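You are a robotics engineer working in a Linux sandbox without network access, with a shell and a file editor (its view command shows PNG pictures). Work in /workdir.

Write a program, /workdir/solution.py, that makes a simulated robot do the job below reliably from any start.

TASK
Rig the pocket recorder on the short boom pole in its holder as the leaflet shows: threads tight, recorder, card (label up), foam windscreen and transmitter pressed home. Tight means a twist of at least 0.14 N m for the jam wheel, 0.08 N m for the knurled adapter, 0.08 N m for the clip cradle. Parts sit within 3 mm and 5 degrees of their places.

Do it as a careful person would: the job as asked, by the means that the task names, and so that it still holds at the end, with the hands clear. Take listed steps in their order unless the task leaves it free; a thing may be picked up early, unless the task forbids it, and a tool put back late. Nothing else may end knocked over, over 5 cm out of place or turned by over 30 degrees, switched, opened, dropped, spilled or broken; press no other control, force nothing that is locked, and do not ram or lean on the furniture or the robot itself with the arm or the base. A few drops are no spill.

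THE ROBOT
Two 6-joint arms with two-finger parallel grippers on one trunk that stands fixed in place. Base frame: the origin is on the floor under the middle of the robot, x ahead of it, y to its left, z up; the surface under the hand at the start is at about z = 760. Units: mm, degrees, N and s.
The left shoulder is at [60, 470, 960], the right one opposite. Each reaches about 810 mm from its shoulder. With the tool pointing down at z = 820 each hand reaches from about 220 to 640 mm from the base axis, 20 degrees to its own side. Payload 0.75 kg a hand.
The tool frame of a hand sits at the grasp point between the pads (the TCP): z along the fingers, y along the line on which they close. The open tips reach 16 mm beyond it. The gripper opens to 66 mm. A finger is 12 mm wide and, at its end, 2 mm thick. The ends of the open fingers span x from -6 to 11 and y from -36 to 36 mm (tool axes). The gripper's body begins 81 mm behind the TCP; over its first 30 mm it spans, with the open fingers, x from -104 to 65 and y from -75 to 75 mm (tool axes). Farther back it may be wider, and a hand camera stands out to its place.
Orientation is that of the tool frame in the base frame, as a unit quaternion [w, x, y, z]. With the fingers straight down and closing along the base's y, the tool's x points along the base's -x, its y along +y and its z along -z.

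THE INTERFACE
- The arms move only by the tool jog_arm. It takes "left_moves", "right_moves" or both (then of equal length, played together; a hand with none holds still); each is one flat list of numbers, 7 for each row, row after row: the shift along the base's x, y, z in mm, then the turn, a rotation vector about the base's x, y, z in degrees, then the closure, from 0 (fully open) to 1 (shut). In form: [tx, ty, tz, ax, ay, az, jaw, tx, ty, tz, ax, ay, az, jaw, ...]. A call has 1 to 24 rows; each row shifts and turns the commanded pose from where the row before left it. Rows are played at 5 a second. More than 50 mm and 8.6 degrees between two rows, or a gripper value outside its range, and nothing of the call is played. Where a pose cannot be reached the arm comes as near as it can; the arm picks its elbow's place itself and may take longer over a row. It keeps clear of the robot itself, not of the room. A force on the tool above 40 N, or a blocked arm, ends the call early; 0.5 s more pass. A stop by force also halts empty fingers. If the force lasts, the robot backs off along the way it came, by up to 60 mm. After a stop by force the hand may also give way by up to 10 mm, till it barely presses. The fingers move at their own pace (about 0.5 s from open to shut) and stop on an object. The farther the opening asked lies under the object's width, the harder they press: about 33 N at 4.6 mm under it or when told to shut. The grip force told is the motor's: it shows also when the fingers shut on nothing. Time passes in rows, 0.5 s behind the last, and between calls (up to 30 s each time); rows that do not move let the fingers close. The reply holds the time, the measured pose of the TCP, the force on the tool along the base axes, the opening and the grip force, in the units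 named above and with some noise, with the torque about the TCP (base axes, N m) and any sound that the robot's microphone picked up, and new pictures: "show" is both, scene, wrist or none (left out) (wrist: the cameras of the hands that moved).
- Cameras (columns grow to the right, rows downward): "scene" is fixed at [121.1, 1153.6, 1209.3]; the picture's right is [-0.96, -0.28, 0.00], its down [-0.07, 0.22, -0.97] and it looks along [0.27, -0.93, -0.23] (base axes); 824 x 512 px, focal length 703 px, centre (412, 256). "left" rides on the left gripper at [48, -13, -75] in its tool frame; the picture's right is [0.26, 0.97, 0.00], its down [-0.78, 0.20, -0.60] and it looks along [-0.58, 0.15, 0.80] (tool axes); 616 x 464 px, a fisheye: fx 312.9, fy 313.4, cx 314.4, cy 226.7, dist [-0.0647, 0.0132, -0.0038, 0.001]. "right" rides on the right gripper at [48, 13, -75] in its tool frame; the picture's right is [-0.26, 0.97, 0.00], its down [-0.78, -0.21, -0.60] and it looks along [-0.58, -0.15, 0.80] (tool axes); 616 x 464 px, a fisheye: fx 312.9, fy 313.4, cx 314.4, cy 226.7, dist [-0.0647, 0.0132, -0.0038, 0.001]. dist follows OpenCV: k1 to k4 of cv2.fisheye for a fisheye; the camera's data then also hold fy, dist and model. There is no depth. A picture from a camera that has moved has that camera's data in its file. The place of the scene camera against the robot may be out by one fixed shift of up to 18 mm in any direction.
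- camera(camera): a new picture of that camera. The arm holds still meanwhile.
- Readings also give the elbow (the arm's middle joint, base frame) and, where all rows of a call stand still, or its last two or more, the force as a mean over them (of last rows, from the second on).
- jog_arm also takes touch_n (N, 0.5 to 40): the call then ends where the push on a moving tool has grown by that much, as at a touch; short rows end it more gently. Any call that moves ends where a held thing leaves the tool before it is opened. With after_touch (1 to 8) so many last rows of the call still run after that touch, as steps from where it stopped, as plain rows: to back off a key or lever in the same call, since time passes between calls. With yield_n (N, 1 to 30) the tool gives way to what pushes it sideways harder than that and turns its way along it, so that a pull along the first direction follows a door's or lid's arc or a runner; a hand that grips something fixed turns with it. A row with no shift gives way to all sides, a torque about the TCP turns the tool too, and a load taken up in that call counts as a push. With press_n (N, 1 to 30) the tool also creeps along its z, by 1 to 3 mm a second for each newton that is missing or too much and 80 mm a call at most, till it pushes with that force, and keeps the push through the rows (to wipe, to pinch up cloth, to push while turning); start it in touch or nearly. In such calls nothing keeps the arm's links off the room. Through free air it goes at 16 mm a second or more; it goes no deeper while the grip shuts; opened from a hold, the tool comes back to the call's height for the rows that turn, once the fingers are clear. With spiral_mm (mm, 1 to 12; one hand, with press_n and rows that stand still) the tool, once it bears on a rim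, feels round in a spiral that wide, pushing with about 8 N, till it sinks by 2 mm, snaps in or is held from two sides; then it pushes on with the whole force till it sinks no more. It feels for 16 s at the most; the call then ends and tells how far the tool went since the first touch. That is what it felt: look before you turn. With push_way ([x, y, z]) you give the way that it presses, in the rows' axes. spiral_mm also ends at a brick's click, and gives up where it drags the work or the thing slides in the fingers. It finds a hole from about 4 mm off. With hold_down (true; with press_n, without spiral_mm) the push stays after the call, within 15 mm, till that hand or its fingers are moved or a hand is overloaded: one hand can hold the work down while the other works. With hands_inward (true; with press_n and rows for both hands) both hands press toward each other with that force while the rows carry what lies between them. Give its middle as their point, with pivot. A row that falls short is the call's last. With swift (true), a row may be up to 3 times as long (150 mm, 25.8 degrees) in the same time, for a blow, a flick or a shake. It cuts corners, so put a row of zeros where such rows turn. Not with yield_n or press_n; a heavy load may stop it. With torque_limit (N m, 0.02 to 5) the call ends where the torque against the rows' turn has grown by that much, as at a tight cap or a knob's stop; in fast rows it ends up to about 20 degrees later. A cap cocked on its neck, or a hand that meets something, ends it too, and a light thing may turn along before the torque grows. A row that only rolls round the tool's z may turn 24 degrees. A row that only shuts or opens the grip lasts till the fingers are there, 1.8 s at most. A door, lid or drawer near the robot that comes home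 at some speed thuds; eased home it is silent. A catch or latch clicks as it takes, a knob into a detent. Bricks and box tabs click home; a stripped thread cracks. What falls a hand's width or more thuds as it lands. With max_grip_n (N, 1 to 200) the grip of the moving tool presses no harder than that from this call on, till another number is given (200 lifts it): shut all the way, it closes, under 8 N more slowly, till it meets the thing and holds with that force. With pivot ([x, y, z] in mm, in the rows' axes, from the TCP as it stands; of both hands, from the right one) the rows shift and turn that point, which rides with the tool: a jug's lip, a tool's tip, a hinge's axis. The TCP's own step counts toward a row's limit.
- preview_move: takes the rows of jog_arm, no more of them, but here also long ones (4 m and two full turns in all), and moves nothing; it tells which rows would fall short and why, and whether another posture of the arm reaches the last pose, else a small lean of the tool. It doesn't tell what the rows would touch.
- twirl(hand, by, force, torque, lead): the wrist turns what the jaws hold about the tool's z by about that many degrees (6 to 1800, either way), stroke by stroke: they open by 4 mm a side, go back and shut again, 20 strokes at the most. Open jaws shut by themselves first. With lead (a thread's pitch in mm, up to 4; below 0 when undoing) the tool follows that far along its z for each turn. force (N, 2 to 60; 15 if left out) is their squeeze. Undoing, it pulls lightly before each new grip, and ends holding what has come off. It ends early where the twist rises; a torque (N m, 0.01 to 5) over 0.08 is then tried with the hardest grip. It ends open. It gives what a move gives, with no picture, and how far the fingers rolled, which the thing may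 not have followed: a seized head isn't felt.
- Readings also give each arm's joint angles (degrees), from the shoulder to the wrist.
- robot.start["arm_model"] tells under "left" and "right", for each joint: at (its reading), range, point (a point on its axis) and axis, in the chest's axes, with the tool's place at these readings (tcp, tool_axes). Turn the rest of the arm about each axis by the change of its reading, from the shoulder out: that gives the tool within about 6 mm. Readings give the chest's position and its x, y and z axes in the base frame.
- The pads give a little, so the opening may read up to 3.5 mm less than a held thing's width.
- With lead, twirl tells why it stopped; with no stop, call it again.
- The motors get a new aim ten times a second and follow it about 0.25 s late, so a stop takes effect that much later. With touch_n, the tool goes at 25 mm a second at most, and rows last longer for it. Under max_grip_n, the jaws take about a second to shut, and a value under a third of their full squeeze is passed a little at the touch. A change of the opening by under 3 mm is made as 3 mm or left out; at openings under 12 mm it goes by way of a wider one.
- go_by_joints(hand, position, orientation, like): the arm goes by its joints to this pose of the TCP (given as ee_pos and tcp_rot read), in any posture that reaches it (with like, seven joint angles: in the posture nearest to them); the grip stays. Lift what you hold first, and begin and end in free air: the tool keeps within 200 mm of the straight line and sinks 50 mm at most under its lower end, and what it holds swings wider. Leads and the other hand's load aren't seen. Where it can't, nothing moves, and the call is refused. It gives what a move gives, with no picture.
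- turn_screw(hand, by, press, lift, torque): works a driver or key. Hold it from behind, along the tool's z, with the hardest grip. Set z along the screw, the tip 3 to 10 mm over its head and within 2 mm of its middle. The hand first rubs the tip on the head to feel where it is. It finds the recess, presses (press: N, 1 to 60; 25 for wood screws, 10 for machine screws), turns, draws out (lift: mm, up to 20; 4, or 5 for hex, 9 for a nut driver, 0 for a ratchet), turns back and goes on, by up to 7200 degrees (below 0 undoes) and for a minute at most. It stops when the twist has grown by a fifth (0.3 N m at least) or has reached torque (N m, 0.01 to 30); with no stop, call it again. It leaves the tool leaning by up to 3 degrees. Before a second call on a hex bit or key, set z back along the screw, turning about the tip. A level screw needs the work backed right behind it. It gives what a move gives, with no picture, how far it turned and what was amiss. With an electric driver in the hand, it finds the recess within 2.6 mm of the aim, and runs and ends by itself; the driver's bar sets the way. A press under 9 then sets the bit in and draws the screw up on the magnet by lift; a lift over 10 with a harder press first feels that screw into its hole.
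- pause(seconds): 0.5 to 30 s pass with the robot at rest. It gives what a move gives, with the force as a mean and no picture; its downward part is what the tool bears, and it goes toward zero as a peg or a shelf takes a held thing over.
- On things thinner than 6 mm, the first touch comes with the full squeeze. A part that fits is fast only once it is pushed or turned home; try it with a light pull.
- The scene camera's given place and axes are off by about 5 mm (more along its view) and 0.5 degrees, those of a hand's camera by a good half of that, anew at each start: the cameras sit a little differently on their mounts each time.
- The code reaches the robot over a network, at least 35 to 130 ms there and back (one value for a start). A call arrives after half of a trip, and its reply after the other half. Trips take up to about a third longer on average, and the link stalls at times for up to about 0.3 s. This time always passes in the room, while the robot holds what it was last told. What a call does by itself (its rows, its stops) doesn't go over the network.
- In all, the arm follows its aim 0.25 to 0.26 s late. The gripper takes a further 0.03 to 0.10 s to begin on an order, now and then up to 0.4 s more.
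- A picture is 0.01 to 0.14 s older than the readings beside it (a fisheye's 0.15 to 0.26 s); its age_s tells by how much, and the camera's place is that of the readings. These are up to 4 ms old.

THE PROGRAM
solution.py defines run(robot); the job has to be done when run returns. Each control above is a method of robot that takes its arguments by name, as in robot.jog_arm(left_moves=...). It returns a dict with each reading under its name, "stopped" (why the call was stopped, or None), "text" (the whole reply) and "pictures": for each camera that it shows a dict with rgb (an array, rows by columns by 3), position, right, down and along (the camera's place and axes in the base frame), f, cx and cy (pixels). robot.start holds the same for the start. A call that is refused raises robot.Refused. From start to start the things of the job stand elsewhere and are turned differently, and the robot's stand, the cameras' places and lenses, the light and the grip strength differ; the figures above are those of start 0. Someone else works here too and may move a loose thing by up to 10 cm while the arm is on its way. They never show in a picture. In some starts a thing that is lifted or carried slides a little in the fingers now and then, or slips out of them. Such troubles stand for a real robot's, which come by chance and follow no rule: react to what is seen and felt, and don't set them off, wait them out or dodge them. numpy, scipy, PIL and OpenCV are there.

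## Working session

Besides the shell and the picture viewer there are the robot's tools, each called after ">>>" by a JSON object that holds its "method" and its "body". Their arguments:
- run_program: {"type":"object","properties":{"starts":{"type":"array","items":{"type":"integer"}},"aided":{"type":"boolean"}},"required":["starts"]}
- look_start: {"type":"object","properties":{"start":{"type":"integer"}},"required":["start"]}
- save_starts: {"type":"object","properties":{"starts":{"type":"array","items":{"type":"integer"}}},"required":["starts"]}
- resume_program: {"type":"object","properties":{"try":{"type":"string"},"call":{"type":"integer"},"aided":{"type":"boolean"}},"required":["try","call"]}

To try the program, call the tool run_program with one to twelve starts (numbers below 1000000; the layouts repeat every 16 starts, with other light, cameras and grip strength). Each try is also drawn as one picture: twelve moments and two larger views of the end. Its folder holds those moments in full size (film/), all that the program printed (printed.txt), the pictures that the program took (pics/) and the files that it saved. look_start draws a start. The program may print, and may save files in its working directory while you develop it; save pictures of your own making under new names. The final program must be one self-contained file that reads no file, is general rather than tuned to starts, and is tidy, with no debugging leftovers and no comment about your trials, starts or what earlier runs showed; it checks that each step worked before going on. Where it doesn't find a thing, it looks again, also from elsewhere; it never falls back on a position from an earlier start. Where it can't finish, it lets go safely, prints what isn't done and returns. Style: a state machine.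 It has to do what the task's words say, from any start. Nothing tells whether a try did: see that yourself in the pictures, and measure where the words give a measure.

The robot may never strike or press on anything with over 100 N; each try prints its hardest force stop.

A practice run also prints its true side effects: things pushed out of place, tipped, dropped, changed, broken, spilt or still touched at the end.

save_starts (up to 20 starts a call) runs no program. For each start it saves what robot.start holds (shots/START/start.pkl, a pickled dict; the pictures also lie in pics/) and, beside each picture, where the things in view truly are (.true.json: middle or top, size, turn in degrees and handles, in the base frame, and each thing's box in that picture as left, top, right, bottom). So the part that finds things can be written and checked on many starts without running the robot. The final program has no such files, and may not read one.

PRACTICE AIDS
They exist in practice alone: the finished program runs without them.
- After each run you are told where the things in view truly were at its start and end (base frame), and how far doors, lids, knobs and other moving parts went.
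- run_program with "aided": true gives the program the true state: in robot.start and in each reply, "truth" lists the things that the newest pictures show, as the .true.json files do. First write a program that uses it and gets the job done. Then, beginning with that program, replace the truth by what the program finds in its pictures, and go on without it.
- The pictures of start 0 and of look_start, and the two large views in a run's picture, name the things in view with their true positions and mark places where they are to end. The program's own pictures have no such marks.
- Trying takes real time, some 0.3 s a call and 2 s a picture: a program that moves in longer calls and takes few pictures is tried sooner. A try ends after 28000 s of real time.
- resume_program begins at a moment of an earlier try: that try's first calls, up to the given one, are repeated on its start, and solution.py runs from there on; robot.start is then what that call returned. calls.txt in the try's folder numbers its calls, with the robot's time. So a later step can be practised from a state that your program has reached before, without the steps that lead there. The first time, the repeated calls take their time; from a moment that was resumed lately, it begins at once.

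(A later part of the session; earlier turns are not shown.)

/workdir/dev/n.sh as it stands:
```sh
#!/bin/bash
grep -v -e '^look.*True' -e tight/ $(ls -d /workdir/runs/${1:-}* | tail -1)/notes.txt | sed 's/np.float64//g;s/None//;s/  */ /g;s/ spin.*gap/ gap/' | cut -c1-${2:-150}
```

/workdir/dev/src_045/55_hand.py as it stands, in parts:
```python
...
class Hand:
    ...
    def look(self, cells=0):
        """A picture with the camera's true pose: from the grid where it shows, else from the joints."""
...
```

```bash
cd /workdir/dev; for s in 5 2 9; do echo == $s; ./n.sh 051_start$s 170 | awk '/CHECKPOINT.*start the cradle/,/tighten the cradle/' | grep -e ^over -e ^plunged -e ^seated -e ^turned -e ^pulled -e TRUE| sed 's/gap.*//' ; done; for s in 0 2 4 5 9 42 46 11; do echo $s $(./n.sh 051_start$s 170 | grep 'TRUE knurled' | awk '{print $(NF-1)}') / $(./n.sh 051_start$s 170 | grep -c '^turned'); done;  ./n.sh 051_start4 170 | awk '/CHECKPOINT.*start the cradle/,/^over/' | cut -c1-170
```

```text
== 5
over c 580 part [ 76.9 1.5 125.9] tilt 0.5 yaw 179.8 F [-0.2 0. 0. ] 
plunged c 583 part [ 74.7 0.3 117.6] tilt 0.5 yaw -179.9 F [-9.2 -8.1 -0.5] 
plunged c 586 part [ 74.7 0.6 118.3] tilt 0.4 yaw -179.9 F [-1. -0.5 -2.1] 
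plunged c 589 part [ 75.1 0.7 118.4] tilt 1.0 yaw -179.9 F [-5.5 -4.7 0. ] 
seated c 590 part [ 75.1 0.7 117.8] tilt 0.2 yaw -179.9 F [7.1 5.1 5. ] 
seated c 591 part [ 75. 0.8 117.7] tilt 0.2 yaw -180.0 F [2. 1.8 5.1] 
turned c 592 part [ 75.5 1.1 117.6] tilt 0.2 yaw 170.4 F [6.5 4.8 5.1] 
pulled c 595 part [ 75.9 1.7 125.5] tilt 0.8 yaw 170.3 F [ 9.6 7.5 -1.3] 
over c 606 part [ 74.6 -0.9 121.9] tilt 1.1 yaw -179.8 F [-6.7 -5.9 -1. ] 
plunged c 609 part [ 74.9 0.6 117.6] tilt 0.6 yaw -179.2 F [-11.8 -9. 0.9] 
plunged c 612 part [ 75. 0.8 118.3] tilt 0.4 yaw -179.7 F [ 1.4 1. -1.9] 
plunged c 615 part [ 75.2 0.8 118.2] tilt 1.2 yaw -179.4 F [2.2 1.5 2.2] 
seated c 616 part [ 75.4 1. 117.9] tilt 0.1 yaw 179.9 F [7.7 5.9 5. ] 
seated c 617 part [ 75.4 1.3 117.7] tilt 0.4 yaw 179.9 F [7.2 4.3 5.5] 
turned c 618 part [ 75.4 1.4 117.3] tilt 0.4 yaw 170.2 F [4.9 4.4 4.8] 
pulled c 621 part [ 75.8 0.4 123.3] tilt 0.9 yaw 170.2 F [ 6.8 5.9 -1.8] 
over c 626 part [ 74.5 -0.6 123. ] tilt 0.3 yaw -179.9 F [-8.2 -6. -1.5] 
plunged c 629 part [ 75. 0.6 117.7] tilt 0.5 yaw -179.1 F [-8.2 -5.2 1.6] 
plunged c 632 part [ 74.8 1. 118.4] tilt 0.4 yaw -179.4 F [ 1.8 1.8 -2.1] 
plunged c 635 part [ 74.5 0.6 117.8] tilt 1.2 yaw -179.7 F [-4.3 -4. -0.3] 
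seated c 636 part [ 75.2 1.3 117.7] tilt 0.4 yaw 180.0 F [9. 6.7 6.2] 
seated c 637 part [ 75.3 1.5 117.3] tilt 0.3 yaw 179.9 F [-2.5 -2.2 5.7] 
turned c 638 part [ 75.6 1.5 117.3] tilt 0.3 yaw 170.6 F [6.9 4.7 4.7] 
pulled c 641 part [ 74.8 1.1 120.2] tilt 0.4 yaw 170.6 F [ 6.4 5.6 -2.1] 
 TRUE clip cradle [490.0, 2.0, 907.0] 120.0 0
== 2
over c 635 part [ 74.6 -0. 122.5] tilt 0.8 yaw 179.5 F [-1.3 -1.4 -1. ] 
plunged c 638 part [ 74.4 0. 118.1] tilt 0.5 yaw 179.6 F [-3.1 -3.1 3.6] 
plunged c 641 part [ 74.3 -0. 118.2] tilt 0.6 yaw 179.9 F [ 3.7 3.3 -1.3] 
plunged c 644 part [ 74.4 0.1 118.1] tilt 0.6 yaw 179.9 F [-0.1 -1.4 3.4] 
seated c 645 part [ 74.5 0.3 117.7] tilt 0.5 yaw -179.7 F [1.3 0.4 7.9] 
seated c 646 part [ 74.6 0.4 117.7] tilt 0.3 yaw -179.5 F [-10.1 -9.2 4.4] 
turned c 647 part [ 74.5 0.6 117.8] tilt 0.6 yaw 170.8 F [3.8 3.3 4.4] 
pulled c 650 part [ 74.5 -0. 118.2] tilt 0.5 yaw 171.2 F [ 7.5 7.9 -6.2] 
 TRUE clip cradle [490.0, 1.0, 907.0] 121.0 0
== 9
over c 443 part [ 75.7 0.1 122. ] tilt 0.5 yaw 179.8 F [-0.3 -0.3 -0.5] 
plunged c 446 part [ 76. -0.7 116.8] tilt 1.0 yaw 179.4 F [-4.1 -2.5 5.1] 
plunged c 449 part [ 75.9 -0.3 117.3] tilt 1.4 yaw 179.9 F [-3.4 -4. -1.3] 
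seated c 450 part [ 76.1 -0.4 117. ] tilt 0.1 yaw -179.9 F [5.3 3.8 6.4] 
seated c 451 part [ 76.2 -0.2 116.8] tilt 0.2 yaw -179.9 F [-2.1 -1. 11.3] 
turned c 452 part [ 76.1 -0.4 116.6] tilt 0.3 yaw 170.1 F [-4.8 -4.5 8.2] 
pulled c 455 part [ 76. -0.4 121.9] tilt 0.4 yaw 170.1 F [ 2.6 2.8 -1.5] 
over c 466 part [ 76.1 0.9 122.2] tilt 0.1 yaw -180.0 F [-2.8 -2.4 -2. ] 
plunged c 469 part [ 77. 1.6 118.8] tilt 0.1 yaw -179.9 F [-3.9 -2.2 3.9] 
plunged c 472 part [ 77.8 1.9 118.6] tilt 1.1 yaw 179.8 F [2. 0.9 6.1] 
plunged c 475 part [ 78.6 1.9 120.1] tilt 4.8 yaw 179.5 F [-2.8 -3. 2. ] 
over c 485 part [ 75.6 0.6 123.5] tilt 0.1 yaw -180.0 F [-2.7 -2.6 -0.8] 
plunged c 488 part [ 76.1 -0.5 116.7] tilt 0.9 yaw 180.0 F [-7.7 -5.4 2.5] 
plunged c 491 part [ 75.8 -0.2 117.6] tilt 1.3 yaw 179.8 F [-1.6 -2.1 -0.7] 
seated c 492 part [ 76.2 -0.8 116.7] tilt 0.3 yaw 179.7 F [5.8 4. 4.9] 
seated c 493 part [ 76.2 -0.8 116.8] tilt 0.1 yaw -180.0 F [3.8 2.8 6.7] 
turned c 494 part [ 76.2 0.1 116.6] tilt 0.1 yaw 169.7 F [-6.2 -5.1 6.1] 
pulled c 497 part [ 74.5 -0.4 121.7] tilt 0.5 yaw 169.6 F [ 2.7 2.4 -2.9] 
over c 504 part [ 77.6 1.4 122.1] tilt 0.5 yaw -180.0 F [-3.8 -1.8 -2.4] 
plunged c 507 part [ 79.4 3.1 118.7] tilt 1.0 yaw 180.0 F [-2.3 -1.5 3. ] 
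plunged c 510 part [ 79.6 2. 118.8] tilt 1.2 yaw 179.7 F [-1.4 -2.5 0.8] 
plunged c 513 part [ 81.4 2.2 118.9] tilt 1.3 yaw 179.5 F [-0.9 -1.2 4.8] 
over c 521 part [ 75.3 0.3 122.1] tilt 0.4 yaw -179.9 F [-0.6 -1.1 -0.8] 
plunged c 524 part [ 76.2 -0.4 116.7] tilt 1.0 yaw 179.6 F [-7.6 -6.3 0.8] 
plunged c 527 part [ 76.2 -0.5 116.7] tilt 1.2 yaw 179.9 F [ 1.1 0.3 -0.8] 
seated c 528 part [ 76.1 -0.4 116.6] tilt 0.7 yaw 179.8 F [7.3 3. 6.3] 
seated c 529 part [ 76.3 -0.4 116.4] tilt 0.6 yaw 179.8 F [6.9 3.8 9.8] 
turned c 530 part [ 75.5 -0.2 116.2] tilt 0.3 yaw 119.8 F [-3.1 -2.3 7.4] 
pulled c 533 part [ 75.3 -0. 117.1] tilt 0.6 yaw 119.8 F [ 3.3 2.9 -10.5] 
 TRUE clip cradle [441.0, -199.0, 907.0] 120.0 0
0 -44.0 26.0 26.0 / 3
2 -163.0 -102.0 -101.0 / 3
4 169.0 9.0 66.0 66.0 / 4
5 -33.0 10.0 10.0 / 5
9 77.0 135.0 136.0 / 5
42 114.0 174.0 174.0 / 3
46 169.0 9.0 66.0 66.0 / 4
11 131.0 -172.0 -172.0 / 3
CHECKPOINT 510 start the cradle t=794
stud [74.7 0.1 0.7] 0.57
find cradle 238 (array([-69. , 258. , 2.5]), array([0. , 0.3, 0.9]), 0.57, 'TRUTH [ 0.3 1.6 -0.1] tilt 20/21')
plan cradle left grip [ 0. -0.3 -0.9] [-0. 0.9 -0.3] 58.4 relay (array([-107.2, 89.8, 3.5]), array([0. , 0.4, 0.9]))
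refit cradle [-0.3 0.7 0.8 -0.1 0.8 -0.3] 0.87 0.83 TRUTH [-0.1 1.5 0.9] tilt 20/21
take cradle [-0.6 0.8 0.5 0.2 -0.1 -0.3] [-1.3 0.3 -2. ]
inspect cradle [ 0.2 0.6 0.5 1.3 -0.5 -0.3] 0.85 0.67 57.8 TRUTH [0.4 1.7 1.5] tilt 21/21
inspect cradle [-0.3 -2. -1.9 -3.3 0.4 0.3] 0.84 0.67 57.8 TRUTH [0.4 0.8 1.1] tilt 17/16
find cradle 241 (array([-105.8, 89.3, 3. ]), array([0. , 0.3, 0.9]), 0.75, 'TRUTH [0. 1. 0.3] tilt 20/21')
plan cradle right grip [ 0. -0.6 -0.8] [-0. 0.8 -0.6] 58.4 direct 
refit cradle [-0.2 0.5 0.7 0.4 0.5 -0. ] 0.87 0.89 TRUTH [-0.1 0.9 1.1] tilt 20/21
take cradle [-0. 1.1 1. 0.1 -0. 0.2] [-4. -9.3 1.5]
inspect cradle [ 0.2 -1.8 0.5 -0.5 -0.3 0.2] 0.82 0.71 57.8 TRUTH [-0.6 0.3 1.2] tilt 21/21
inspect cradle [-0.1 0.6 -0.5 1. 0.5 -0. ] 0.79 0.71 57.8 TRUTH [-0.5 0.3 0.5] tilt 0/0
over c 568 part [ 74.3 0.4 122.5] tilt 0.1 yaw 180.0 F [-3.2 -2.4 -0.3] gap 57.8
```

```bash
cd /workdir/dev; cat > t32.py <<'EOF'
import glob,re
rows=[]
for f in sorted(glob.glob('/workdir/runs/0[345]*/notes.txt')):
    if int(f.split('/')[3][:3])<36: continue
    last=None
    for l in open(f):
        m=re.match(r'(turned|pulled) c \d+ part \[(.*?)\].*F \[(.*?)\]',l)
        if m:
            z=float(m[2].split()[2]); fz=float(m[3].split()[2])
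            if m[1]=='turned': last=z
            elif last: rows.append((round(z-last,1),fz,round(last),f.split('/')[3])); last=None
rows.sort()
print(len(rows)); print([r[:3] for r in rows[-45:]])
EOF
python t32.py; grep -n "no grip reaches" ../runs/051_start4/notes.txt; ./n.sh 051_start4 170 | awk '/^over c 568/,/tighten the cradle/' | cut -c1-170 | head -60
```

```text
150
[(0.7, -3.7, 91), (0.8, -13.0, 92), (0.8, -9.9, 92), (0.8, -9.2, 92), (0.8, -8.8, 118), (0.8, -7.5, 92), (0.9, -14.5, 92), (0.9, -14.0, 92), (0.9, -12.3, 99), (0.9, -10.7, 118), (0.9, -10.5, 116), (0.9, -9.7, 100), (0.9, -9.6, 118), (0.9, -7.2, 92), (0.9, -7.2, 117), (0.9, -7.2, 118), (1.0, -17.2, 92), (1.0, -15.5, 92), (1.0, -15.2, 92), (1.0, -13.2, 92), (1.0, -10.6, 91), (1.0, -7.8, 118), (1.1, -11.7, 116), (1.1, -11.0, 98), (1.1, -6.3, 116), (1.3, -16.9, 117), (1.3, -13.9, 91), (1.4, -9.8, 91), (1.5, -10.1, 117), (1.6, -14.3, 91), (1.6, -13.3, 117), (1.6, -9.0, 90), (1.8, -6.4, 117), (1.9, -5.0, 117), (2.0, -12.6, 117), (2.1, -13.1, 116), (2.4, -10.9, 116), (2.6, -9.9, 116), (2.8, -11.0, 116), (2.9, -2.1, 117), (4.9, -3.4, 118), (5.1, -2.9, 117), (5.3, -1.5, 117), (6.0, -1.8, 117), (7.9, -1.3, 118)]
211:TROUBLE 525 start the cradle no grip reaches the cradle 
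over c 568 part [ 74.3 0.4 122.5] tilt 0.1 yaw 180.0 F [-3.2 -2.4 -0.3] gap 57.8
inspect cradle [-0.1 0.2 0.2 0.4 0.2 -0. ] 0.77 0.71 57.8 TRUTH [-0.1 -0.4 1.8] tilt 0/0
plunged c 571 part [ 74.9 0.2 118.5] tilt 0.8 yaw -179.4 F [-10.7 -7.5 2.7] gap 57.8
inspect cradle [-0. -0. -0. -0.1 0.1 -0.1] 0.79 0.7 57.8 TRUTH [-0.1 -0.4 1.9] tilt 0/0
plunged c 574 part [ 74.9 0.2 118.5] tilt 0.9 yaw -179.4 F [ 0.5 -0.9 -2. ] gap 57.8
inspect cradle [-0. -0. -0. -0.1 0.1 -0.2] 0.77 0.71 57.8 TRUTH [0.3 0.1 0.8] tilt 0/1
plunged c 577 part [ 75.1 0.6 118.8] tilt 0.6 yaw -179.9 F [-8.2 -5.9 2.9] gap 57.8
seated c 578 part [ 75.2 0.6 118.5] tilt 0.2 yaw -180.0 F [6.6 4.9 5. ] gap 57.8
seated c 579 part [ 75.3 0.5 118.6] tilt 0.1 yaw -180.0 F [-4.3 -2.8 3.6] gap 57.8
turned c 580 part [ 75.1 1.2 117.8] tilt 0.3 yaw 170.3 F [5.3 3. 5.6] gap 57.8
inspect cradle [-0.1 0.4 0.6 0.9 0.3 0.2] 0.76 0.71 57.8 TRUTH [ 0.2 -0.1 0.6] tilt 1/1
pulled c 583 part [ 75.6 -0.7 122.7] tilt 1.2 yaw 170.2 F [ 3.6 2.1 -3.4] gap 57.8
inspect cradle [ 0.1 0.1 -0. 0.2 -0.3 -0. ] 0.81 0.71 57.8 TRUTH [ 0. -0.6 1.4] tilt 0/1
over c 594 part [ 75.6 1.9 123. ] tilt 0.1 yaw 179.8 F [ 5.1 3.5 -1.9] gap 57.8
inspect cradle [-0.1 -0. -0.1 0.2 0.4 -0.2] 0.81 0.71 57.8 TRUTH [-0.4 0.4 0.8] tilt 0/0
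plunged c 597 part [ 76.4 0.8 120.8] tilt 0.7 yaw 179.8 F [-0.2 -0.1 0.4] gap 57.8
inspect cradle [-0. -0. -0. -0. 0.1 0. ] 0.81 0.71 57.8 TRUTH [-0.2 -0.8 -0.1] tilt 0/1
plunged c 600 part [ 74.3 0.5 121. ] tilt 0.6 yaw 179.9 F [ 4.4 3.9 -1.7] gap 57.8
inspect cradle [ 0.1 0.4 0.1 0.5 -0. -0.2] 0.79 0.71 57.8 TRUTH [0.4 0.5 0.4] tilt 1/1
plunged c 603 part [ 75.1 0.7 119.6] tilt 1.2 yaw 179.7 F [-8. -6. -0.7] gap 57.8
inspect cradle [-0. -0. -0. -0. 0.1 -0. ] 0.8 0.71 57.8 TRUTH [-0.1 -0.1 1.1] tilt 0/1
over c 609 part [ 75.2 1. 122.6] tilt 0.4 yaw -180.0 F [-4.6 -4.1 0.4] gap 57.8
inspect cradle [ 0.1 0.5 0.3 0.8 -0.1 -0.2] 0.81 0.7 57.8 TRUTH [0.4 0.1 1.3] tilt 0/0
plunged c 612 part [ 75.2 0.6 118.4] tilt 0.8 yaw -179.4 F [-4.8 -6.7 5.5] gap 57.8
inspect cradle [-0. -0.1 -0. -0.1 0. -0.1] 0.81 0.7 57.8 TRUTH [0.4 0.3 1.1] tilt 0/0
plunged c 615 part [ 75.1 0.6 118.3] tilt 0.8 yaw -179.8 F [ 3.1 1.8 -0.9] gap 57.8
inspect cradle [-0. 0.1 0.1 0. 0.1 -0. ] 0.81 0.7 57.8 TRUTH [-0.5 0.2 1.2] tilt 0/0
plunged c 618 part [ 75.3 0.7 118.4] tilt 0.7 yaw 180.0 F [-0.3 -2.3 5.8] gap 57.8
seated c 619 part [ 75.4 1. 118. ] tilt 0.2 yaw -180.0 F [3.6 1.5 6.6] gap 57.8
seated c 620 part [ 75.3 1.1 118. ] tilt 0.2 yaw -179.8 F [-5.1 -5.4 6.6] gap 57.8
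turned c 621 part [ 75.7 0.8 117.8] tilt 0.3 yaw 170.0 F [6.1 2.8 4.8] gap 57.8
inspect cradle [-0.2 0.1 0.2 0.2 0.4 0.1] 0.77 0.71 57.8 TRUTH [-0.1 0.2 1.4] tilt 0/0
pulled c 624 part [ 75.4 0.7 118.2] tilt 0.8 yaw 169.9 F [ 9.9 7.3 -6. ] gap 57.8
 TRUE clip cradle [491.0, -48.0, 907.0] 120.0 0
CHECKPOINT 629 tighten the cradle t=967
```

```bash
cd /workdir/dev; cat n.sh s.sh; grep -v '^look' ../runs/051_start4/notes.txt | awk '/CHECKPOINT.*start the cradle/,/^over/' | tr -s ' ' | cut -c1-190 | head -70
```

```text
#!/bin/bash
grep -v -e '^look.*True' -e tight/ $(ls -d /workdir/runs/${1:-}* | tail -1)/notes.txt | sed 's/np.float64//g;s/None//;s/  */ /g;s/ spin.*gap/ gap/' | cut -c1-${2:-150}
#!/bin/bash
# summary of a run: states with call numbers, troubles, stops
for d in /workdir/runs/${1}_*; do echo "== $(basename $d) $(grep -c CHECKPOINT $d/notes.txt) states; last: $(grep CHECKPOINT $d/notes.txt | tail -1 | cut -c12-)"; grep -e TROUBLE -e '^   call' -e Error $d/notes.txt | grep -v "None \['heard: snap'\]" | sed 's/(the readings.*//; s/; the commanded.*//' | cut -c1-${2:-150} | head -${3:-12}; done
CHECKPOINT 442 start the cradle t=707
stud [75.5 0.2 0.2] 0.53
find cradle 28350 (array([-206. , 173. , 26.8]), array([-1. , 0.2, -0. ]), 0.37, 'TRUTH [-100.2 -205.4 5.9] tilt 91/21')
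find cradle 28350 (array([-158.1, -461.8, 42.6]), array([-0.4, -0.2, 0.9]), 0.44, 'TRUTH [ -76.8 -829.9 40.1] tilt 27/21')
find cradle 195 (array([-181.7, -470.5, 15.3]), array([ 0.7, -0. , 0.7]), 0.19, 'TRUTH [-107.8 -846.6 9.4] tilt 42/21')
find cradle 195 (array([-179.7, -438.3, 40.2]), array([-0., 1., -0.]), 0.12, 'TRUTH [ -91.7 -831.4 17.8] tilt 91/21')
find cradle 3255 (array([-214.1, -262.3, 19. ]), array([-0.1, -1. , -0.2]), 0.31, 'TRUTH [-107.9 -637. -3.4] tilt 103/21')
find cradle 3255 (array([-171.4, -291.2, 38.7]), array([-0.6, -0.5, 0.7]), 0.27, 'TRUTH [ -96.5 -659.4 32.7] tilt 47/21')
find cradle 64 None
find cradle 64 None
find cradle 3549 (array([-196.5, -206.3, 36.1]), array([1. , 0.2, 0.2]), 0.28, 'TRUTH [ -90.7 -578.3 20.1] tilt 76/21')
find cradle 3549 (array([-163.1, -332.6, 17.3]), array([ 0.9, -0.2, 0.4]), 0.22, 'TRUTH [ -93.7 -708.6 5. ] tilt 67/21')
find cradle 138 (array([-209.8, -190.3, 48. ]), array([ 0.9, 0.2, -0.4]), 0.37, 'TRUTH [-105. -562.1 20.7] tilt 111/21')
find cradle 138 (array([-165.6, -220.1, 23.1]), array([-0.9, 0.1, 0.5]), 0.28, 'TRUTH [ -95.3 -592.2 12.6] tilt 59/21')
TROUBLE 525 start the cradle no grip reaches the cradle 
 TRUE clip cradle [276.0, 324.0, 791.0] -11.0 21
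CHECKPOINT 530 start the cradle t=966
stud [75.2 0.1 0.6] 0.56
find cradle 78 (array([-176.8, -163.2, 33.2]), array([ 0., -1., 0.]), 0.23, 'TRUTH [-109. -537.3 15.5] tilt 89/21')
find cradle 78 None
find cradle 3669 (array([-195.2, -325.6, 53.1]), array([ 0.4, 0.8, -0.3]), 0.29, 'TRUTH [ -93.8 -689.8 24.7] tilt 110/21')
find cradle 3669 (array([-180. , -105. , 7.4]), array([-0.6, -0.1, 0.8]), 0.19, 'TRUTH [-105.2 -478.4 2.5] tilt 39/21')
find cradle 127 None
find cradle 127 (array([-215.4, -359.8, 14.6]), array([ 1. , -0.2, 0. ]), 0.21, 'TRUTH [-109. -734.7 -4.5] tilt 88/21')
find cradle 3917 (array([-213. , -267.3, 49.9]), array([-0.9, 0.2, -0.5]), 0.25, 'TRUTH [-109.4 -643.5 20.2] tilt 118/21')
find cradle 3917 (array([-136.3, -208.5, 50.3]), array([-0.5, -0.2, 0.9]), 0.23, 'TRUTH [ -55.8 -576.1 47.4] tilt 29/21')
find cradle 28310 (array([-210.6, 104.2, -15.8]), array([0.1, 0.1, 1. ]), 0.3, 'TRUTH [-125.2 -272.6 -16.7] tilt 4/21')
find cradle 28310 (array([-210.6, 104.2, -15.8]), array([0.1, 0.1, 1. ]), 0.3, 'TRUTH [-125.2 -272.6 -16.7] tilt 4/21')
find cradle 7 None
find cradle 7 None
find cradle 3172 (array([-200.6, 83.5, 38.4]), array([-1. , 0.2, -0. ]), 0.15, 'TRUTH [ -94.8 -295.2 17.4] tilt 91/21')
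find cradle 3172 (array([-198.1, 80.9, -17.1]), array([ 0. , -0.2, 1. ]), 0.2, 'TRUTH [-113.3 -293.2 -17.8] tilt 12/21')
find cradle 28310 (array([-85.6, 384.2, 2.4]), array([-0. , 0.4, 0.9]), 0.56, 'TRUTH [-0.3 1.7 -0.3] tilt 20/21')
find cradle 240 (array([-85.8, 383.9, 2.9]), array([-0. , 0.3, 0.9]), 0.61, 'TRUTH [-0.2 1.6 0.3] tilt 19/21')
plan cradle left grip [ 0. -0.3 -0.9] [-0. 0.9 -0.3] 58.4 relay (array([-98.1, 80.3, 3.5]), array([0. , 0.4, 0.9]))
refit cradle [ 0.2 0. 0.2 0.1 -0.1 -0.5] 0.72 0.94 TRUTH [-0.1 1.5 0.5] tilt 20/21
take cradle [-0.1 0.1 1. 0.2 0.6 -0.2] [-1.3 1.4 2.1]
 tight/wide 0.81 0.81 0.7 [ 0. -0.1 0.1 0.3 -0.1 0.1]
inspect cradle [-0.5 0.1 1. 1.4 -0.4 0.5] 0.81 0.7 57.8 TRUTH [-0.8 1.2 0.4] tilt 21/20
 tight/wide 0.83 0.83 0.7 [-0. -0. 0. 0. 0. 0.]
inspect cradle [-0. 0.1 -0.1 -0.1 0.1 -0. ] 0.83 0.7 57.8 TRUTH [-0.4 0. 0.6] tilt 20/20
find cradle 238 (array([-98.5, 81.4, 2.8]), array([-0. , 0.3, 0.9]), 0.75, 'TRUTH [-0.7 -0.2 0.2] tilt 20/21')
plan cradle right grip [ 0. -0.4 -0.9] [-0. 0.9 -0.4] 58.4 direct None
refit cradle [ 0.5 0.4 0.9 0.4 -1. 0. ] 0.87 0.88 TRUTH [-0.5 -0.2 1. ] tilt 20/21
take cradle [ 0.9 0.9 0.8 0.2 -0. 0.1] [0.2 0.7 2. ]
 tight/wide 0.84 0.84 0.67 [-0. -0. 0. 0.1 0.1 -0.1]
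inspect cradle [ 0.2 -0.3 0.4 0.3 0.5 -0.2] 0.84 0.67 57.8 TRUTH [ 0. -0.8 0.7] tilt 21/21
 tight/wide 0.71 0.72 0.66 [ 0. -0. 0. 0.1 -0. -0. ]
inspect cradle [ 0.1 0.1 0.2 0.4 0. -0.1] 0.71 0.67 57.8 TRUTH [-0.8 0.4 2.8] tilt 0/0
over c 719 part [ 74.9 0.1 121.2] tilt 0.3 yaw 179.9 F [2.1 0.9 0.6] spin -0.05 Mz 0.08 gap 57.8
```

```bash
cd /workdir/src; cat 48_finding.py; grep -v '^look' ../runs/051_start4/notes.txt | head -12 | tr -s ' '
```

```text
# ----------------------------------------------------------------------------------------------------------------------
# Finding the parts that lie about
# ----------------------------------------------------------------------------------------------------------------------
TABLE_LEVEL, CARD_STAND = -11.0, 2.2
TAIL_DOWN = about(0, -20.5)[:, 2]
UPS = {"holder": [EZ], "wheel": [EZ], "adapter": [EY, EZ], "cradle": [TAIL_DOWN, EZ], "recorder": [EZ],
       "card": [EZ], "foam": [EY], "transmitter": [EY]}
# What else may point up after a fall.
FALLEN_UPS = {"wheel": [EY], "adapter": [], "recorder": [EY, -EZ, EX, -EX], "card": [EY], "foam": [EZ, EX],
              "cradle": [EY, *unit([(0.0, -0.3, -0.96), (0.98, -0.21, 0.0), (-0.98, -0.21, 0.0)])],
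              "transmitter": [-EZ, EX]}
# The least merit of a fit from close by that is taken for the real thing.
BELIEVED = {"wheel": 0.45, "adapter": 0.33, "cradle": 0.33, "recorder": 0.48, "card": 0.38, "foam": 0.4, "transmitter": 0.42}
CELL = 4.0
MAP = np.stack(np.meshgrid(np.arange(-180.0, 240.0, CELL), np.arange(-540.0, 540.0, CELL), indexing="ij"), axis=-1)
EVERYWHERE = np.ones(MAP.shape[:2], bool)
FRONTS = {"card": ((0.0, 1.05, 21.0), EY), "foam": ((0.0, 0.0, 0.0), -EZ), "transmitter": ((0.0, 8.1, 37.0), EY)}


def shows_front(name, picture, frame):
    """Whether white print, or the sharp near rim of the foam's mouth, shows on the expected side."""
    def colours(points):
        return picture.sample(picture.soft, picture.pixels(apply(frame, FRONTS[name][0] + points))) + 4.0

    if name == "foam":
        way = max((EX, -EX, EY, -EY), key=lambda way: way @ apply(inverse(frame), picture.frame[:3, 3]))
        rim = MOUTH * (way + np.linspace(-0.65, 0.65, 9)[:, None] * np.cross(way, EZ))
        levels = np.log(colours(rim + np.arange(-4.0, 5.0)[:, None, None] * way).sum(axis=-1))
        note('front', np.median((levels[2:] - levels[:-2]).max(axis=0)))
        return np.median((levels[2:] - levels[:-2]).max(axis=0)) > 0.22
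    red, green, blue = colours(corners(np.arange(-7, 8), (0,), np.arange(-7, 7))).T
    white = blue > 0.55 * green if name == "card" else red / blue > np.median(red / blue) + 0.15
    note('front', white.mean())
    return white.mean() > (0.1 if name == "card" else 0.06)


def plug_contrast(picture, frame):
    """How much the place of the transmitter's plug differs from what lies to both sides of it."""
    side = unit(np.cross(apply(inverse(frame), picture.frame[:3, 3]), EZ))
    lines = corners((0,), (0,), np.arange(3, 11)) + np.array([-4.0, -0.7, 0.0, 0.7, 4.0])[:, None, None] * side
    level = np.sqrt(picture.sample(picture.soft, picture.pixels(apply(frame, lines))))
    return np.median(np.minimum(norm(level[1:4] - level[0]), norm(level[1:4] - level[4])).max(axis=0))


def flipped(name, frame, axis):
    """A part's frame after half a turn of its body about one of its own axes."""
    return swung(frame, apply(frame, SHAPES[name][0].points.min(axis=0) + np.ptp(SHAPES[name][0].points, axis=0) / 2),
                 180.0 * frame[:3, :3] @ axis)


def right_way_round(name, pictures, frame, covers):
    """The ends of the transmitter are told apart by the plug, those of a lying card by its clipped corner, and the
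    faces of the recorder by its keys."""
    if name == "transmitter":
        frames = [frame, flipped(name, frame, EY if abs(frame[2, 1]) > 0.7 else EX)]
        note('plug', [[round(float(plug_contrast(picture, other)), 1) for picture in pictures] for other in frames])
        return max(frames, key=lambda other: sum(min(plug_contrast(picture, other), 2.0) for picture in pictures))
    if name not in ("card", "recorder") or frame[2, 2] > 0.9:
        return frame
    frames = [flipped(name, frame, axis) for axis in (0 * EX, EX, EY, EZ)]
    if name == "card":
        not_yellow = Evidence(pictures, lambda colour: 100.0 - colour @ np.float32([1.0, -0.5, -0.5]), covers)
        note('corner', not_yellow.at(apply(np.array(frames), [CLIPPED_CORNER]))[:, 0])
        return frames[not_yellow.at(apply(np.array(frames), [CLIPPED_CORNER])).argmax()]
    fits = [Fit(pictures, SHAPES[name], other, loose(0.5, 1.0), (3, 2, 2), covers) for other in frames]
    return max(fits, key=lambda fit: (fit.quality - 0.35) * fit.count).frame


def solid_points(name):
    return np.vstack([piece.points for piece in SHAPES[name] if piece.facing is None])


def middle_of(name):
    points = solid_points(name)
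    return (points.min(axis=0) + points.max(axis=0)) / 2


def resting(name, up, places, yaws):
    """Frames of a part that lies with one of its directions up and its middle over given places."""
    axis = np.cross(up, EZ)
    rotation = turn((unit(axis) if norm(axis) > 1e-6 else EX) * math.degrees(math.acos(np.clip(up[2], -1.0, 1.0))))
    middle = rotation @ middle_of(name)
    lying = pose((-middle[0], -middle[1], -(solid_points(name) @ rotation[2]).min()), rotation)
    places = np.asarray(places, float)
    level = np.where((np.abs(places) < BOARD_HALF + 5).all(axis=-1), 0.0, TABLE_LEVEL)
    if name == "card" and up[2] > 0.9:
        level = level + CARD_STAND
    return pose(np.concatenate([places, level[..., None]], axis=-1), about(2, yaws)) @ lying


def nearest_up(name, frames):
    """Of the directions that can point up when a part is at rest, the one that most nearly does."""
    ups = np.array(FALLEN_UPS[name] + UPS[name] * (name != "card"))
    ups = np.vstack([ups, -ups])
    return ups[(frames[..., 2, :3] @ ups.T).argmax(axis=-1)]


def squared_up(name, frame):
    """The frame of a round part that lies on its side, rolled so that its y points up. The wheel's faces are alike."""
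    if name == "wheel" and frame[2, 2] < -0.1:
        frame = flipped(name, frame, EX)
    if name not in ("wheel", "adapter") or abs(frame[2, 2]) > 0.7:
        return frame
    side = unit(np.cross(EZ, frame[:3, 2]))
    return pose(frame[:3, 3], np.column_stack([side, np.cross(frame[:3, 2], side), frame[:3, 2]]))


def inner_points(name, count=70):
    """Points spread through the pieces that have a part's main colour."""
    points = solid_points(name)
    cloud = np.random.default_rng(0).uniform(points.min(axis=0), points.max(axis=0), (60 * count, 3))
    inside = [(cloud @ piece.planes[:, :3].T + piece.planes[:, 3] < 0).all(axis=1)
              for piece in SHAPES[name] if piece.facing is None and piece.tint in (None, SHAPES[name][0].tint)]
    return cloud[np.any(inside, axis=0)][:count]


def outer_points(name):
    """Points just inside the surface of those pieces, far from each other."""
    cloud = inner_points(name, 1500)
    chosen, away = [], norm(cloud - cloud.mean(axis=0))
    for _ in range(50):
        chosen.append(cloud[away.argmax()])
        away = np.minimum(away, norm(cloud - chosen[-1]))
    return np.array(chosen)


class Evidence:
    """How much the pictures agree that there is something of a given colour at a point."""

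    def __init__(self, pictures, likeness, covers):
        self.pictures, self.layers = pictures, []
        for picture in pictures:
            known = picture.hidden.copy()
            for pieces, frame in covers:
                known |= paint(picture, pieces, frame, 3)
            self.layers.append(np.dstack([likeness(picture.soft), 1.0 - known]).astype(np.float32))

    def weighed(self, points):
        total, weights = np.zeros(points.shape[:-1]), np.zeros(points.shape[:-1])
        for picture, layer in zip(self.pictures, self.layers):
            pixels = picture.pixels(points)
            share, free = np.moveaxis(picture.sample(layer, pixels), -1, 0)
            sight = picture.frame[:3, 3] - points
            weight = free * picture.shows(pixels) * np.maximum(unit(sight)[..., 2] - 0.25, 0.0) * (250.0 / norm(sight)) ** 2
            total, weights = total + share * weight, weights + weight
        return total, weights

    def at(self, points):
        total, weights = self.weighed(points)
        return total / (weights + 0.05)

    def level(self, height):
        return self.at(np.dstack([MAP, np.full(MAP.shape[:2], height)])).astype(np.float32)


def main_colour(name):
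    tint = SHAPES[name][0].tint
    if tint == "pale":
        return lambda colour: np.maximum(tint_share(colour, tint) - 0.3, 0.0) / 0.7
    if tint == "dark":
        return lambda colour: tint_share(colour, tint) * ~(is_green(colour) | is_wood(colour))
    return lambda colour: tint_share(colour, tint)


def blackness(colour):
    return 1.0 - step_up(colour.max(axis=-1), 62.0, 100.0)


def best_views(pictures, point, count):
    """The pictures that show a point largest."""
    shown = [picture for picture in pictures if picture.shows(picture.pixels([point]))[0]]
    return sorted(shown, key=lambda picture: norm(picture.frame[:3, 3] - point))[:count]


def lying_spread(frame, shift=5.0, yaw=10.0, tilt=1.5):
    return loose_in_world(frame, (shift, shift, 0.5 + tilt / 3.0), (tilt, tilt, yaw))


def blobs(lying, evidence, region, count):
    """The places where the map shows blobs like that of some points, best first."""
    size = np.sqrt(np.prod(np.ptp(lying[:, :2], axis=0) + 4.0)) / CELL
    chart = evidence.level(lying[:, 2].mean())
    chart = cv2.GaussianBlur(chart, (0, 0), 0.25 * size) - 0.7 * cv2.GaussianBlur(chart, (0, 0), 0.9 * size)
    chart[(chart < cv2.dilate(chart, np.ones((5, 5), np.uint8))) | ~region] = 0.0
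    for _ in range(count):
        cell = np.unravel_index(chart.argmax(), chart.shape)
        if chart[cell] < 0.08:
            return
        chart[norm(MAP - MAP[cell]) < 0.8 * size * CELL + 8.0] = 0.0
        yield MAP[cell]


def lying_guesses(name, up, evidence, place, level):
    """The frames in which a part at rest near a place would best fill what shows of its colour."""
    inner = inner_points(name)
    steps = np.linspace(-1.0, 1.0, 5) * (2.0 + 0.15 * np.ptp(inner, axis=0).max())
    yaws = np.arange(0.0, 360.0, 15.0)
    frames = shifted(resting(name, up, (place + corners(steps, steps, (0,))[:, :2])[None], yaws[:, None]), level * EZ)
    scores = evidence.at(apply(frames.reshape(-1, 4, 4), inner)).mean(axis=1).reshape(frames.shape[:2])
    tops, guesses = scores.max(axis=1), []
    while len(guesses) < 4 and tops.max() > max(0.25, 0.8 * scores.max()):
        index = tops.argmax()
        tops[np.abs(wrap(yaws - yaws[index])) < 50.0] = 0.0
        guesses.append(frames[index, scores[index].argmax()])
    return guesses


def leaning_guesses(name, evidence, place, level):
    """The same for a part in any attitude: many random frames climb to their best fill."""
    def scored(middles, turns):
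        cloud = middles[:, None] + (points - middle_of(name)) @ np.swapaxes(turns, 1, 2)
        floor = np.where((np.abs(cloud[..., :2]) < BOARD_HALF).all(axis=2), 0.0, TABLE_LEVEL)
        return evidence.at(cloud).mean(axis=1) - 0.01 * np.maximum(floor - cloud[..., 2], 0.0).max(axis=1)

    random, points = np.random.default_rng(0), outer_points(name)
    size = np.ptp(points, axis=0).max()
    turns = Rotation.from_quat(random.normal(size=(6000, 4))).as_matrix()
    middles = np.c_[place + random.normal(0.0, 0.12 * size, (6000, 2)), level + random.uniform(-5.0, 15.0 + 0.5 * size, 6000)]
    best = np.argsort(-scored(middles, turns))[:48]
    middles, turns = middles[best], turns[best]
    for reach in (1.0, 0.8, 0.6, 0.5, 0.4, 0.3, 0.2):
        steps = reach * random.normal(size=(48, 40, 6)) * (np.arange(40) > 0)[:, None]
        middles = (middles[:, None] + 0.05 * size * steps[..., :3]).reshape(-1, 3)
        turns = Rotation.from_rotvec(0.2 * steps[..., 3:].reshape(-1, 3)).as_matrix() @ np.repeat(turns, 40, axis=0)
        scores = scored(middles, turns)
        best = 40 * np.arange(48) + scores.reshape(48, 40).argmax(axis=1)
        middles, turns, scores = middles[best], turns[best], scores[best]
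    guesses = []
    for index in np.argsort(-scores):
        frame = pose(middles[index] - turns[index] @ middle_of(name), turns[index])
        if scores[index] > 0.3 and all(norm(step_to(other, frame)[3:]) > 15.0 for other in guesses):
            guesses.append(frame)
    return guesses[:16]


def search(name, pictures, covers, evidence, region, fallen=False, level=0.0):
    """The best fit of a part to the blobs of its colour in a region of the map, on a level over the board.
    A part that has `fallen` may lie on any side, and may lean on something."""
    def fitted(guess, tilt):
        fit = Fit(best_views(pictures, apply(guess, middle_of(name)), 4), SHAPES[name], guess,
                  lying_spread(guess, 6.0, 15.0, tilt), (14, 10, 7, 5, 3, 2, 2), covers)
        total, weights = evidence.weighed(apply(fit.frame, inner))
        filled = (total.mean() + 0.01) / (weights.mean() + 0.06)
        fit.merit, fit.tilt = fit.quality * min(1.0, 1.5 * filled, 2.5 * fit.seen) - 0.04 * (tilt > 1.5), tilt
        return fit

    def sure():
        return any(fit.merit > BELIEVED[name] + 0.2 for fit in fits)

    inner, fits = inner_points(name), []
    for up in UPS[name] + FALLEN_UPS[name] * fallen:
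        for place in blobs(apply(resting(name, up, (0.0, 0.0), 0.0), inner) + level * EZ, evidence, region, 3):
            fits += [fitted(guess, 1.5) for guess in lying_guesses(name, up, evidence, place, level)]
            if sure():
                break
    if fallen and not sure():
        lying = apply(resting(name, EY if name == "card" else UPS[name][0], (0.0, 0.0), 0.0), inner)
        for place in blobs(lying + (level + 8.0) * EZ, evidence, region, 2):
            fits += [fitted(guess, 12.0) for guess in leaning_guesses(name, evidence, place, level)]
    for fit in sorted(fits, key=lambda fit: -fit.merit)[:2]:
        if not sure():
            shifts = 0.1 * np.ptp(inner, axis=0).max() * np.vstack([0 * EX, fit.frame[:3, :3].T, -fit.frame[:3, :3].T])
            fits += [fitted(shifted(fit.frame, shift), 12.0 if fallen else 1.5) for shift in shifts]
            fits += [fitted(flipped(name, fit.frame, axis), fit.tilt) for axis in (np.eye(3) if fallen else [fit.frame[2, :3]])]
    return max(fits, key=lambda fit: fit.merit, default=None)


def find_holder(pictures):
    """The holder lies along the board: match its footprint, then fit the stud."""
    chart = Evidence(pictures, main_colour("holder"), ()).level(8.0)
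    plate = SHAPES["holder"][0]
    size = (np.ptp(plate.points, axis=0)[:2] / CELL).round().astype(int) | 1
    sums = [cv2.boxFilter(chart, -1, (int(size[1] + rim), int(size[0] + rim)), normalize=False) for rim in (0, 8)]
    score = (2.5 * sums[0] - 1.5 * sums[1]) * (np.abs(MAP) < BOARD_HALF).all(axis=2)
    guess = pose(np.r_[MAP[np.unravel_index(score.argmax(), score.shape)] - plate.centre[:2], 0.0])
    return Fit(pictures, SHAPES["holder"], guess, loose((6, 6, 0.3), (0.2, 0.2, 1.0)), (14, 10, 7, 5, 3, 2))


def find_blocks(pictures, covers):
    """Boxes round the wooden blocks that stand on the board."""
    chart = Evidence(pictures, lambda c: 1.0 * (c[..., 0] > c[..., 1]) * (c[..., 1] > 1.12 * c[..., 2]), covers).level(8.0)
    solid = (chart > 0.6) & (np.abs(MAP) < BOARD_HALF - 14).all(axis=2)
    count, labels = cv2.connectedComponents(solid.astype(np.uint8))
    spots = [MAP[labels == label] for label in range(1, count)]
    return boxes_at(np.eye(4), [np.c_[np.r_[cells.min(axis=0) - 2, 0], np.r_[cells.max(axis=0) + 2, 16]]
                                for cells in spots if len(cells) > 5])
CHECKPOINT 0 find the parts t=0
holder [75. -0.3 1.1] 0.52 12
stock wheel (array([-28.1, 234.5, 0.3]), 0.94)
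stock transmitter (array([ -61.7, -160.6, 8.4]), 0.79)
stock cradle (array([-206.2, 194.9, -10.6]), 0.27)
stock recorder (array([ 50.7, -170.3, -0.3]), 0.78)
stock foam (array([ 50.9, -301.4, 20.4]), 0.66)
stock adapter (array([-105. , 199.6, 9.3]), 0.73)
stock card (array([ -75.3, -281.2, 2.9]), 0.56)
CHECKPOINT 39 start the wheel t=60
stud [75.6 0.1 0.1] 0.66
find wheel 239 (array([-28.2, 234.4, 0.4]), array([-0., -0., 1.]), 0.88, 'TRUTH [-0.2 1.4 0. ] tilt 0/0')
```

```bash
cd /workdir/dev; cat > n.sh <<'EOF'
#!/bin/bash
d=/workdir/runs/$1; [ -d $d ] || d=$(ls -d /workdir/runs/${1:-}* | tail -1)
grep -v -e '^look.*True' -e tight/ $d/notes.txt | sed 's/np.float64//g;s/None//;s/  */ /g;s/ spin.*gap/ gap/' | cut -c1-${2:-150}
EOF
cat lib.py; cat t6.py | head -30; grep -h '^stock' ../runs/04[59]*/notes.txt ../runs/051*/notes.txt | sed 's/np.float64//' | awk '{n=$2; v=$NF; gsub(/[()]/,"",v); a[n]=a[n]" "v} END{for(k in a) print k, a[k]}'
```

```text
import glob,pickle,json,os,sys,time
for _f in sorted(glob.glob('/workdir/src/*.py')): exec(compile(open(_f).read(),_f,'exec'))
from tools import sheet,save,zoom,truth,start
np.set_printoptions(linewidth=200,suppress=True,precision=2)
def told(d): return pose(d['position'],Rotation.from_matrix(np.column_stack([d['right'],d['down'],d['along']])).as_matrix())
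def oldlog(run): return pickle.load(open(glob.glob(f'/workdir/runs/{run}*/log.pkl')[0],'rb'))
def pics(name='loc004'):
    out=[]
    for e in pickle.load(open(f'/workdir/dev/{name}.pkl','rb')):
        P=Picture(e['data']); P.frame=e['frame']; P.e=e; out.append(P)
    return out
def plane(P,frame,u0,u1,v0,v1,res,gamma=1.0,tick=10):
    """picture resampled on the xy plane of frame"""
    us=np.arange(u0,u1,res); vs=np.arange(v1,v0,-res); U,V=np.meshgrid(us,vs)
    px=P.pixels(apply(frame,np.stack([U,V,0*U],-1).reshape(-1,3))).reshape(U.shape+(2,)).astype(np.float32)
    im=cv2.remap(P.rgb,px[...,0],px[...,1],cv2.INTER_CUBIC); im=(255*(im/255.)**gamma).astype(np.uint8)
    for u in range(int(math.ceil(u0/tick))*tick,int(u1),tick):
        x=int((u-u0)/res); cv2.line(im,(x,0),(x,8),(255,255,0),1); cv2.putText(im,str(u),(x-10,20),0,0.38,(255,255,0),1,cv2.LINE_AA)
        for v in range(int(math.ceil(v0/tick))*tick,int(v1),tick): im[max(0,int((v1-v)/res)-1):int((v1-v)/res)+1,max(0,x-1):x+1]=(255,0,255)
    for v in range(int(math.ceil(v0/tick))*tick,int(v1),tick):
        y=int((v1-v)/res); cv2.line(im,(0,y),(8,y),(255,255,0),1); cv2.putText(im,str(v),(10,y+4),0,0.38,(255,255,0),1,cv2.LINE_AA)
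    return im
def draw(P,items,z=3,size=None,gamma=0.8,reach=2,covers=()):
    """zoomed overlay of [(pieces,frame)]"""
    Es=[Edges(P,p,f,reach,covers) for p,f in items]; Es=[e for e in Es if e.count]
    px=np.vstack([e.pixels for e in Es]) if Es else np.array([[0,0],[616,464]]); c=(px.min(0)+px.max(0))/2
    size=size or 400; z=min(6,size/(np.ptp(px,axis=0).max()+24)); o=c-size/2/z
    M=np.array([[1/z,0,o[0]],[0,1/z,o[1]]]); im=cv2.warpAffine(P.rgb,M,(size,size),flags=cv2.INTER_CUBIC|cv2.WARP_INVERSE_MAP)
    im=(255*(im/255.)**gamma).astype(np.uint8)
    for e in Es:
        for p,s,of in zip(e.pixels,e.strength,e.offset):
            u=((p-o)*z*4).round().astype(int); cv2.circle(im,tuple(map(int,u)),4,(0,255,255) if s>.25 and abs(of)<1 else (255,0,255),-1,cv2.LINE_AA,2)
    return im
def balance(P):
    g=is_green(P.soft); P.soft=P.soft*(np.array([140,180,148])/np.median(P.soft[g],axis=0)).astype(np.float32)
def rundir(run,st=None): return sorted(glob.glob(f'/workdir/runs/{run:03d}_start{st if st is not None else "*"}'))[0]
_LOG={}
def logpics(run,st=None,lo=0,hi=1e9):
    out=[]
    if (run,st) not in _LOG: _LOG.clear(); _LOG[run,st]=pickle.load(open(rundir(run,st)+'/log.pkl','rb'))
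    for e in _LOG[run,st]:
        if not lo<=e['call']<=hi: continue
        P=Picture(dict(rgb=cv2.imdecode(np.frombuffer(e['rgb'],np.uint8),1),**e['lens'])); P.e=e
        P.frame,P.tool,P.located=e['frame'],e['tool'],e['located']; P.soft=P.soft*e['gain']
        P.fingers=P.hidden=paint(P,finger_pieces(e['gap']),P.tool,3); out.append(P)
    return out
NAMES={'wheel':'jam wheel','adapter':'knurled adapter','cradle':'clip cradle','recorder':'pocket recorder','card':'recorder card','foam':'foam windscreen','transmitter':'plug-in transmitter'}
def true_places(st):
    T=truth(st%16); b=np.array(T['work board']['centre'],float); b[2]=771
    return {k:(np.array(T[v]['centre'])-b,T[v]['yaw'],T[v]['tilt']) for k,v in NAMES.items()}
def note(*a): print(*a)
def off_truth(*a): return ''
class FakeRobot:
    def __init__(s,st): s.start=start(st)
def true_frames(st):
    T=true_places(st); out={}
    out['holder']=flat(75.3,.2,0,0); out['stud']=flat(75.3,.2,0,0)
    def put(n,up,yaw_dir,axis):
        F=resting(n,up,T[n][0][:2],0.0); d=F[:3,axis]; out[n]=squared_up(n,resting(n,up,T[n][0][:2],yaw_dir-math.degrees(math.atan2(d[1],d[0]))))
    put('wheel',EZ,0,0); put('adapter',EY,T['adapter'][1]-90,2); put('cradle',TAIL_DOWN if T['cradle'][2]>10 else EZ,T['cradle'][1]+90,1)
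    put('recorder',EZ,T['recorder'][1]+90,1); put('card',EZ,180,1); put('foam',EY,0,2); put('transmitter',EY,180,2)
    return out
def fake(st,cls=None):
    B=(cls or Handler)(FakeRobot(st)); T=truth(st); b=np.array(T['work board']['centre'],float); b[2]=771; B.board=b
    for h in B.hands.values(): h.calibration.terms[:3]=b
    B.parts=true_frames(st); B.fixtures=boxes_at(np.eye(4),[((-112,-100),(266,298),(0,16)),((-83,-67),(-300,-260),(0,14))])
    return B
def held(run,st,name):
    L=logpics(run,st); return [(i,P,L[i+1].e['seat'] if i+1<len(L) else P.e['seat']) for i,P in enumerate(L) if P.e['load']==name]
def show(ims,cols=4,labels=None): sheet(ims,cols,'/workdir/pics/a.png',labels)
from t4 import *
def load(run,st,call):
    s=pickle.load(open(rundir(run,st)+f'/state_{call}.pkl','rb')); B=fake(st%16,Rigger)
    for k in ('board','parts','fixtures','out','to_turn','fitted','upset','stop_yaw','searches'): setattr(B,k,s.get(k,getattr(B,k)))
    for side,d in s['hands'].items():
        h=B.hands[side]; h.kinematics.__dict__.update(d.pop('kin')); h.calibration.__dict__.update(d.pop('cal')); h.__dict__.update(d)
    return B
if __name__=='__main__':
    B=load(41,11,951)
    for f,h in B.fixtures: print(f[:3,3],h)
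    print(B.parts['card']); print({k:v[:3,3] for k,v in B.parts.items()})
    tools,cost=grips('card'); ways,wo=ways_of(B,'card')
    for h in B.hands.values():
        print(h.side,B.ease_of_taking(h,'card',B.parts['card'][None],tools,2.1)[0].round(1)); print(B.ease(h,ways[None]@tools[:,None,None],10,B.boxes('card',*wo))[:,0].round(1))
cradle  0.73 0.67 0.51 0.31 0.66 0.64 0.57 0.62 0.25 0.55 0.7 0.23 0.73 0.68 0.63 0.64 0.45 0.31 0.63 0.27 0.71 0.63 0.24 0.57
wheel  0.91 0.86 0.95 0.94 0.75 0.91 0.87 0.85 0.91 0.87 0.88 0.91 0.92 0.92 0.93 0.94 0.9 0.9 0.9 0.94 0.88 0.93 0.84 0.9
recorder  0.76 0.77 0.8 0.74 0.76 0.72 0.73 0.79 0.69 0.77 0.78 0.69 0.68 0.66 0.78 0.7 0.71 0.68 0.7 0.78 0.78 0.78 0.76 0.78
card  0.63 0.59 0.72 0.57 0.55 0.67 0.53 0.56 0.61 0.61 0.64 0.59 0.63 0.54 0.6 0.65 0.54 0.6 0.61 0.56 0.63 0.63 0.6 0.62
transmitter  0.82 0.74 0.76 0.8 0.8 0.79 0.72 0.82 0.7 0.75 0.79 0.75 0.74 0.74 0.75 0.82 0.8 0.74 0.8 0.79 0.79 0.77 0.83 0.74
adapter  0.74 0.46 0.75 0.68 0.59 0.73 0.55 0.75 0.68 0.67 0.73 0.72 0.72 0.62 0.73 0.69 0.65 0.58 0.67 0.73 0.7 0.76 0.68 0.66
foam  0.64 0.74 0.7 0.58 0.65 0.65 0.51 0.76 0.59 0.7 0.72 0.69 0.62 0.51 0.68 0.72 0.49 0.71 0.72 0.66 0.73 0.69 0.67 0.74
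```

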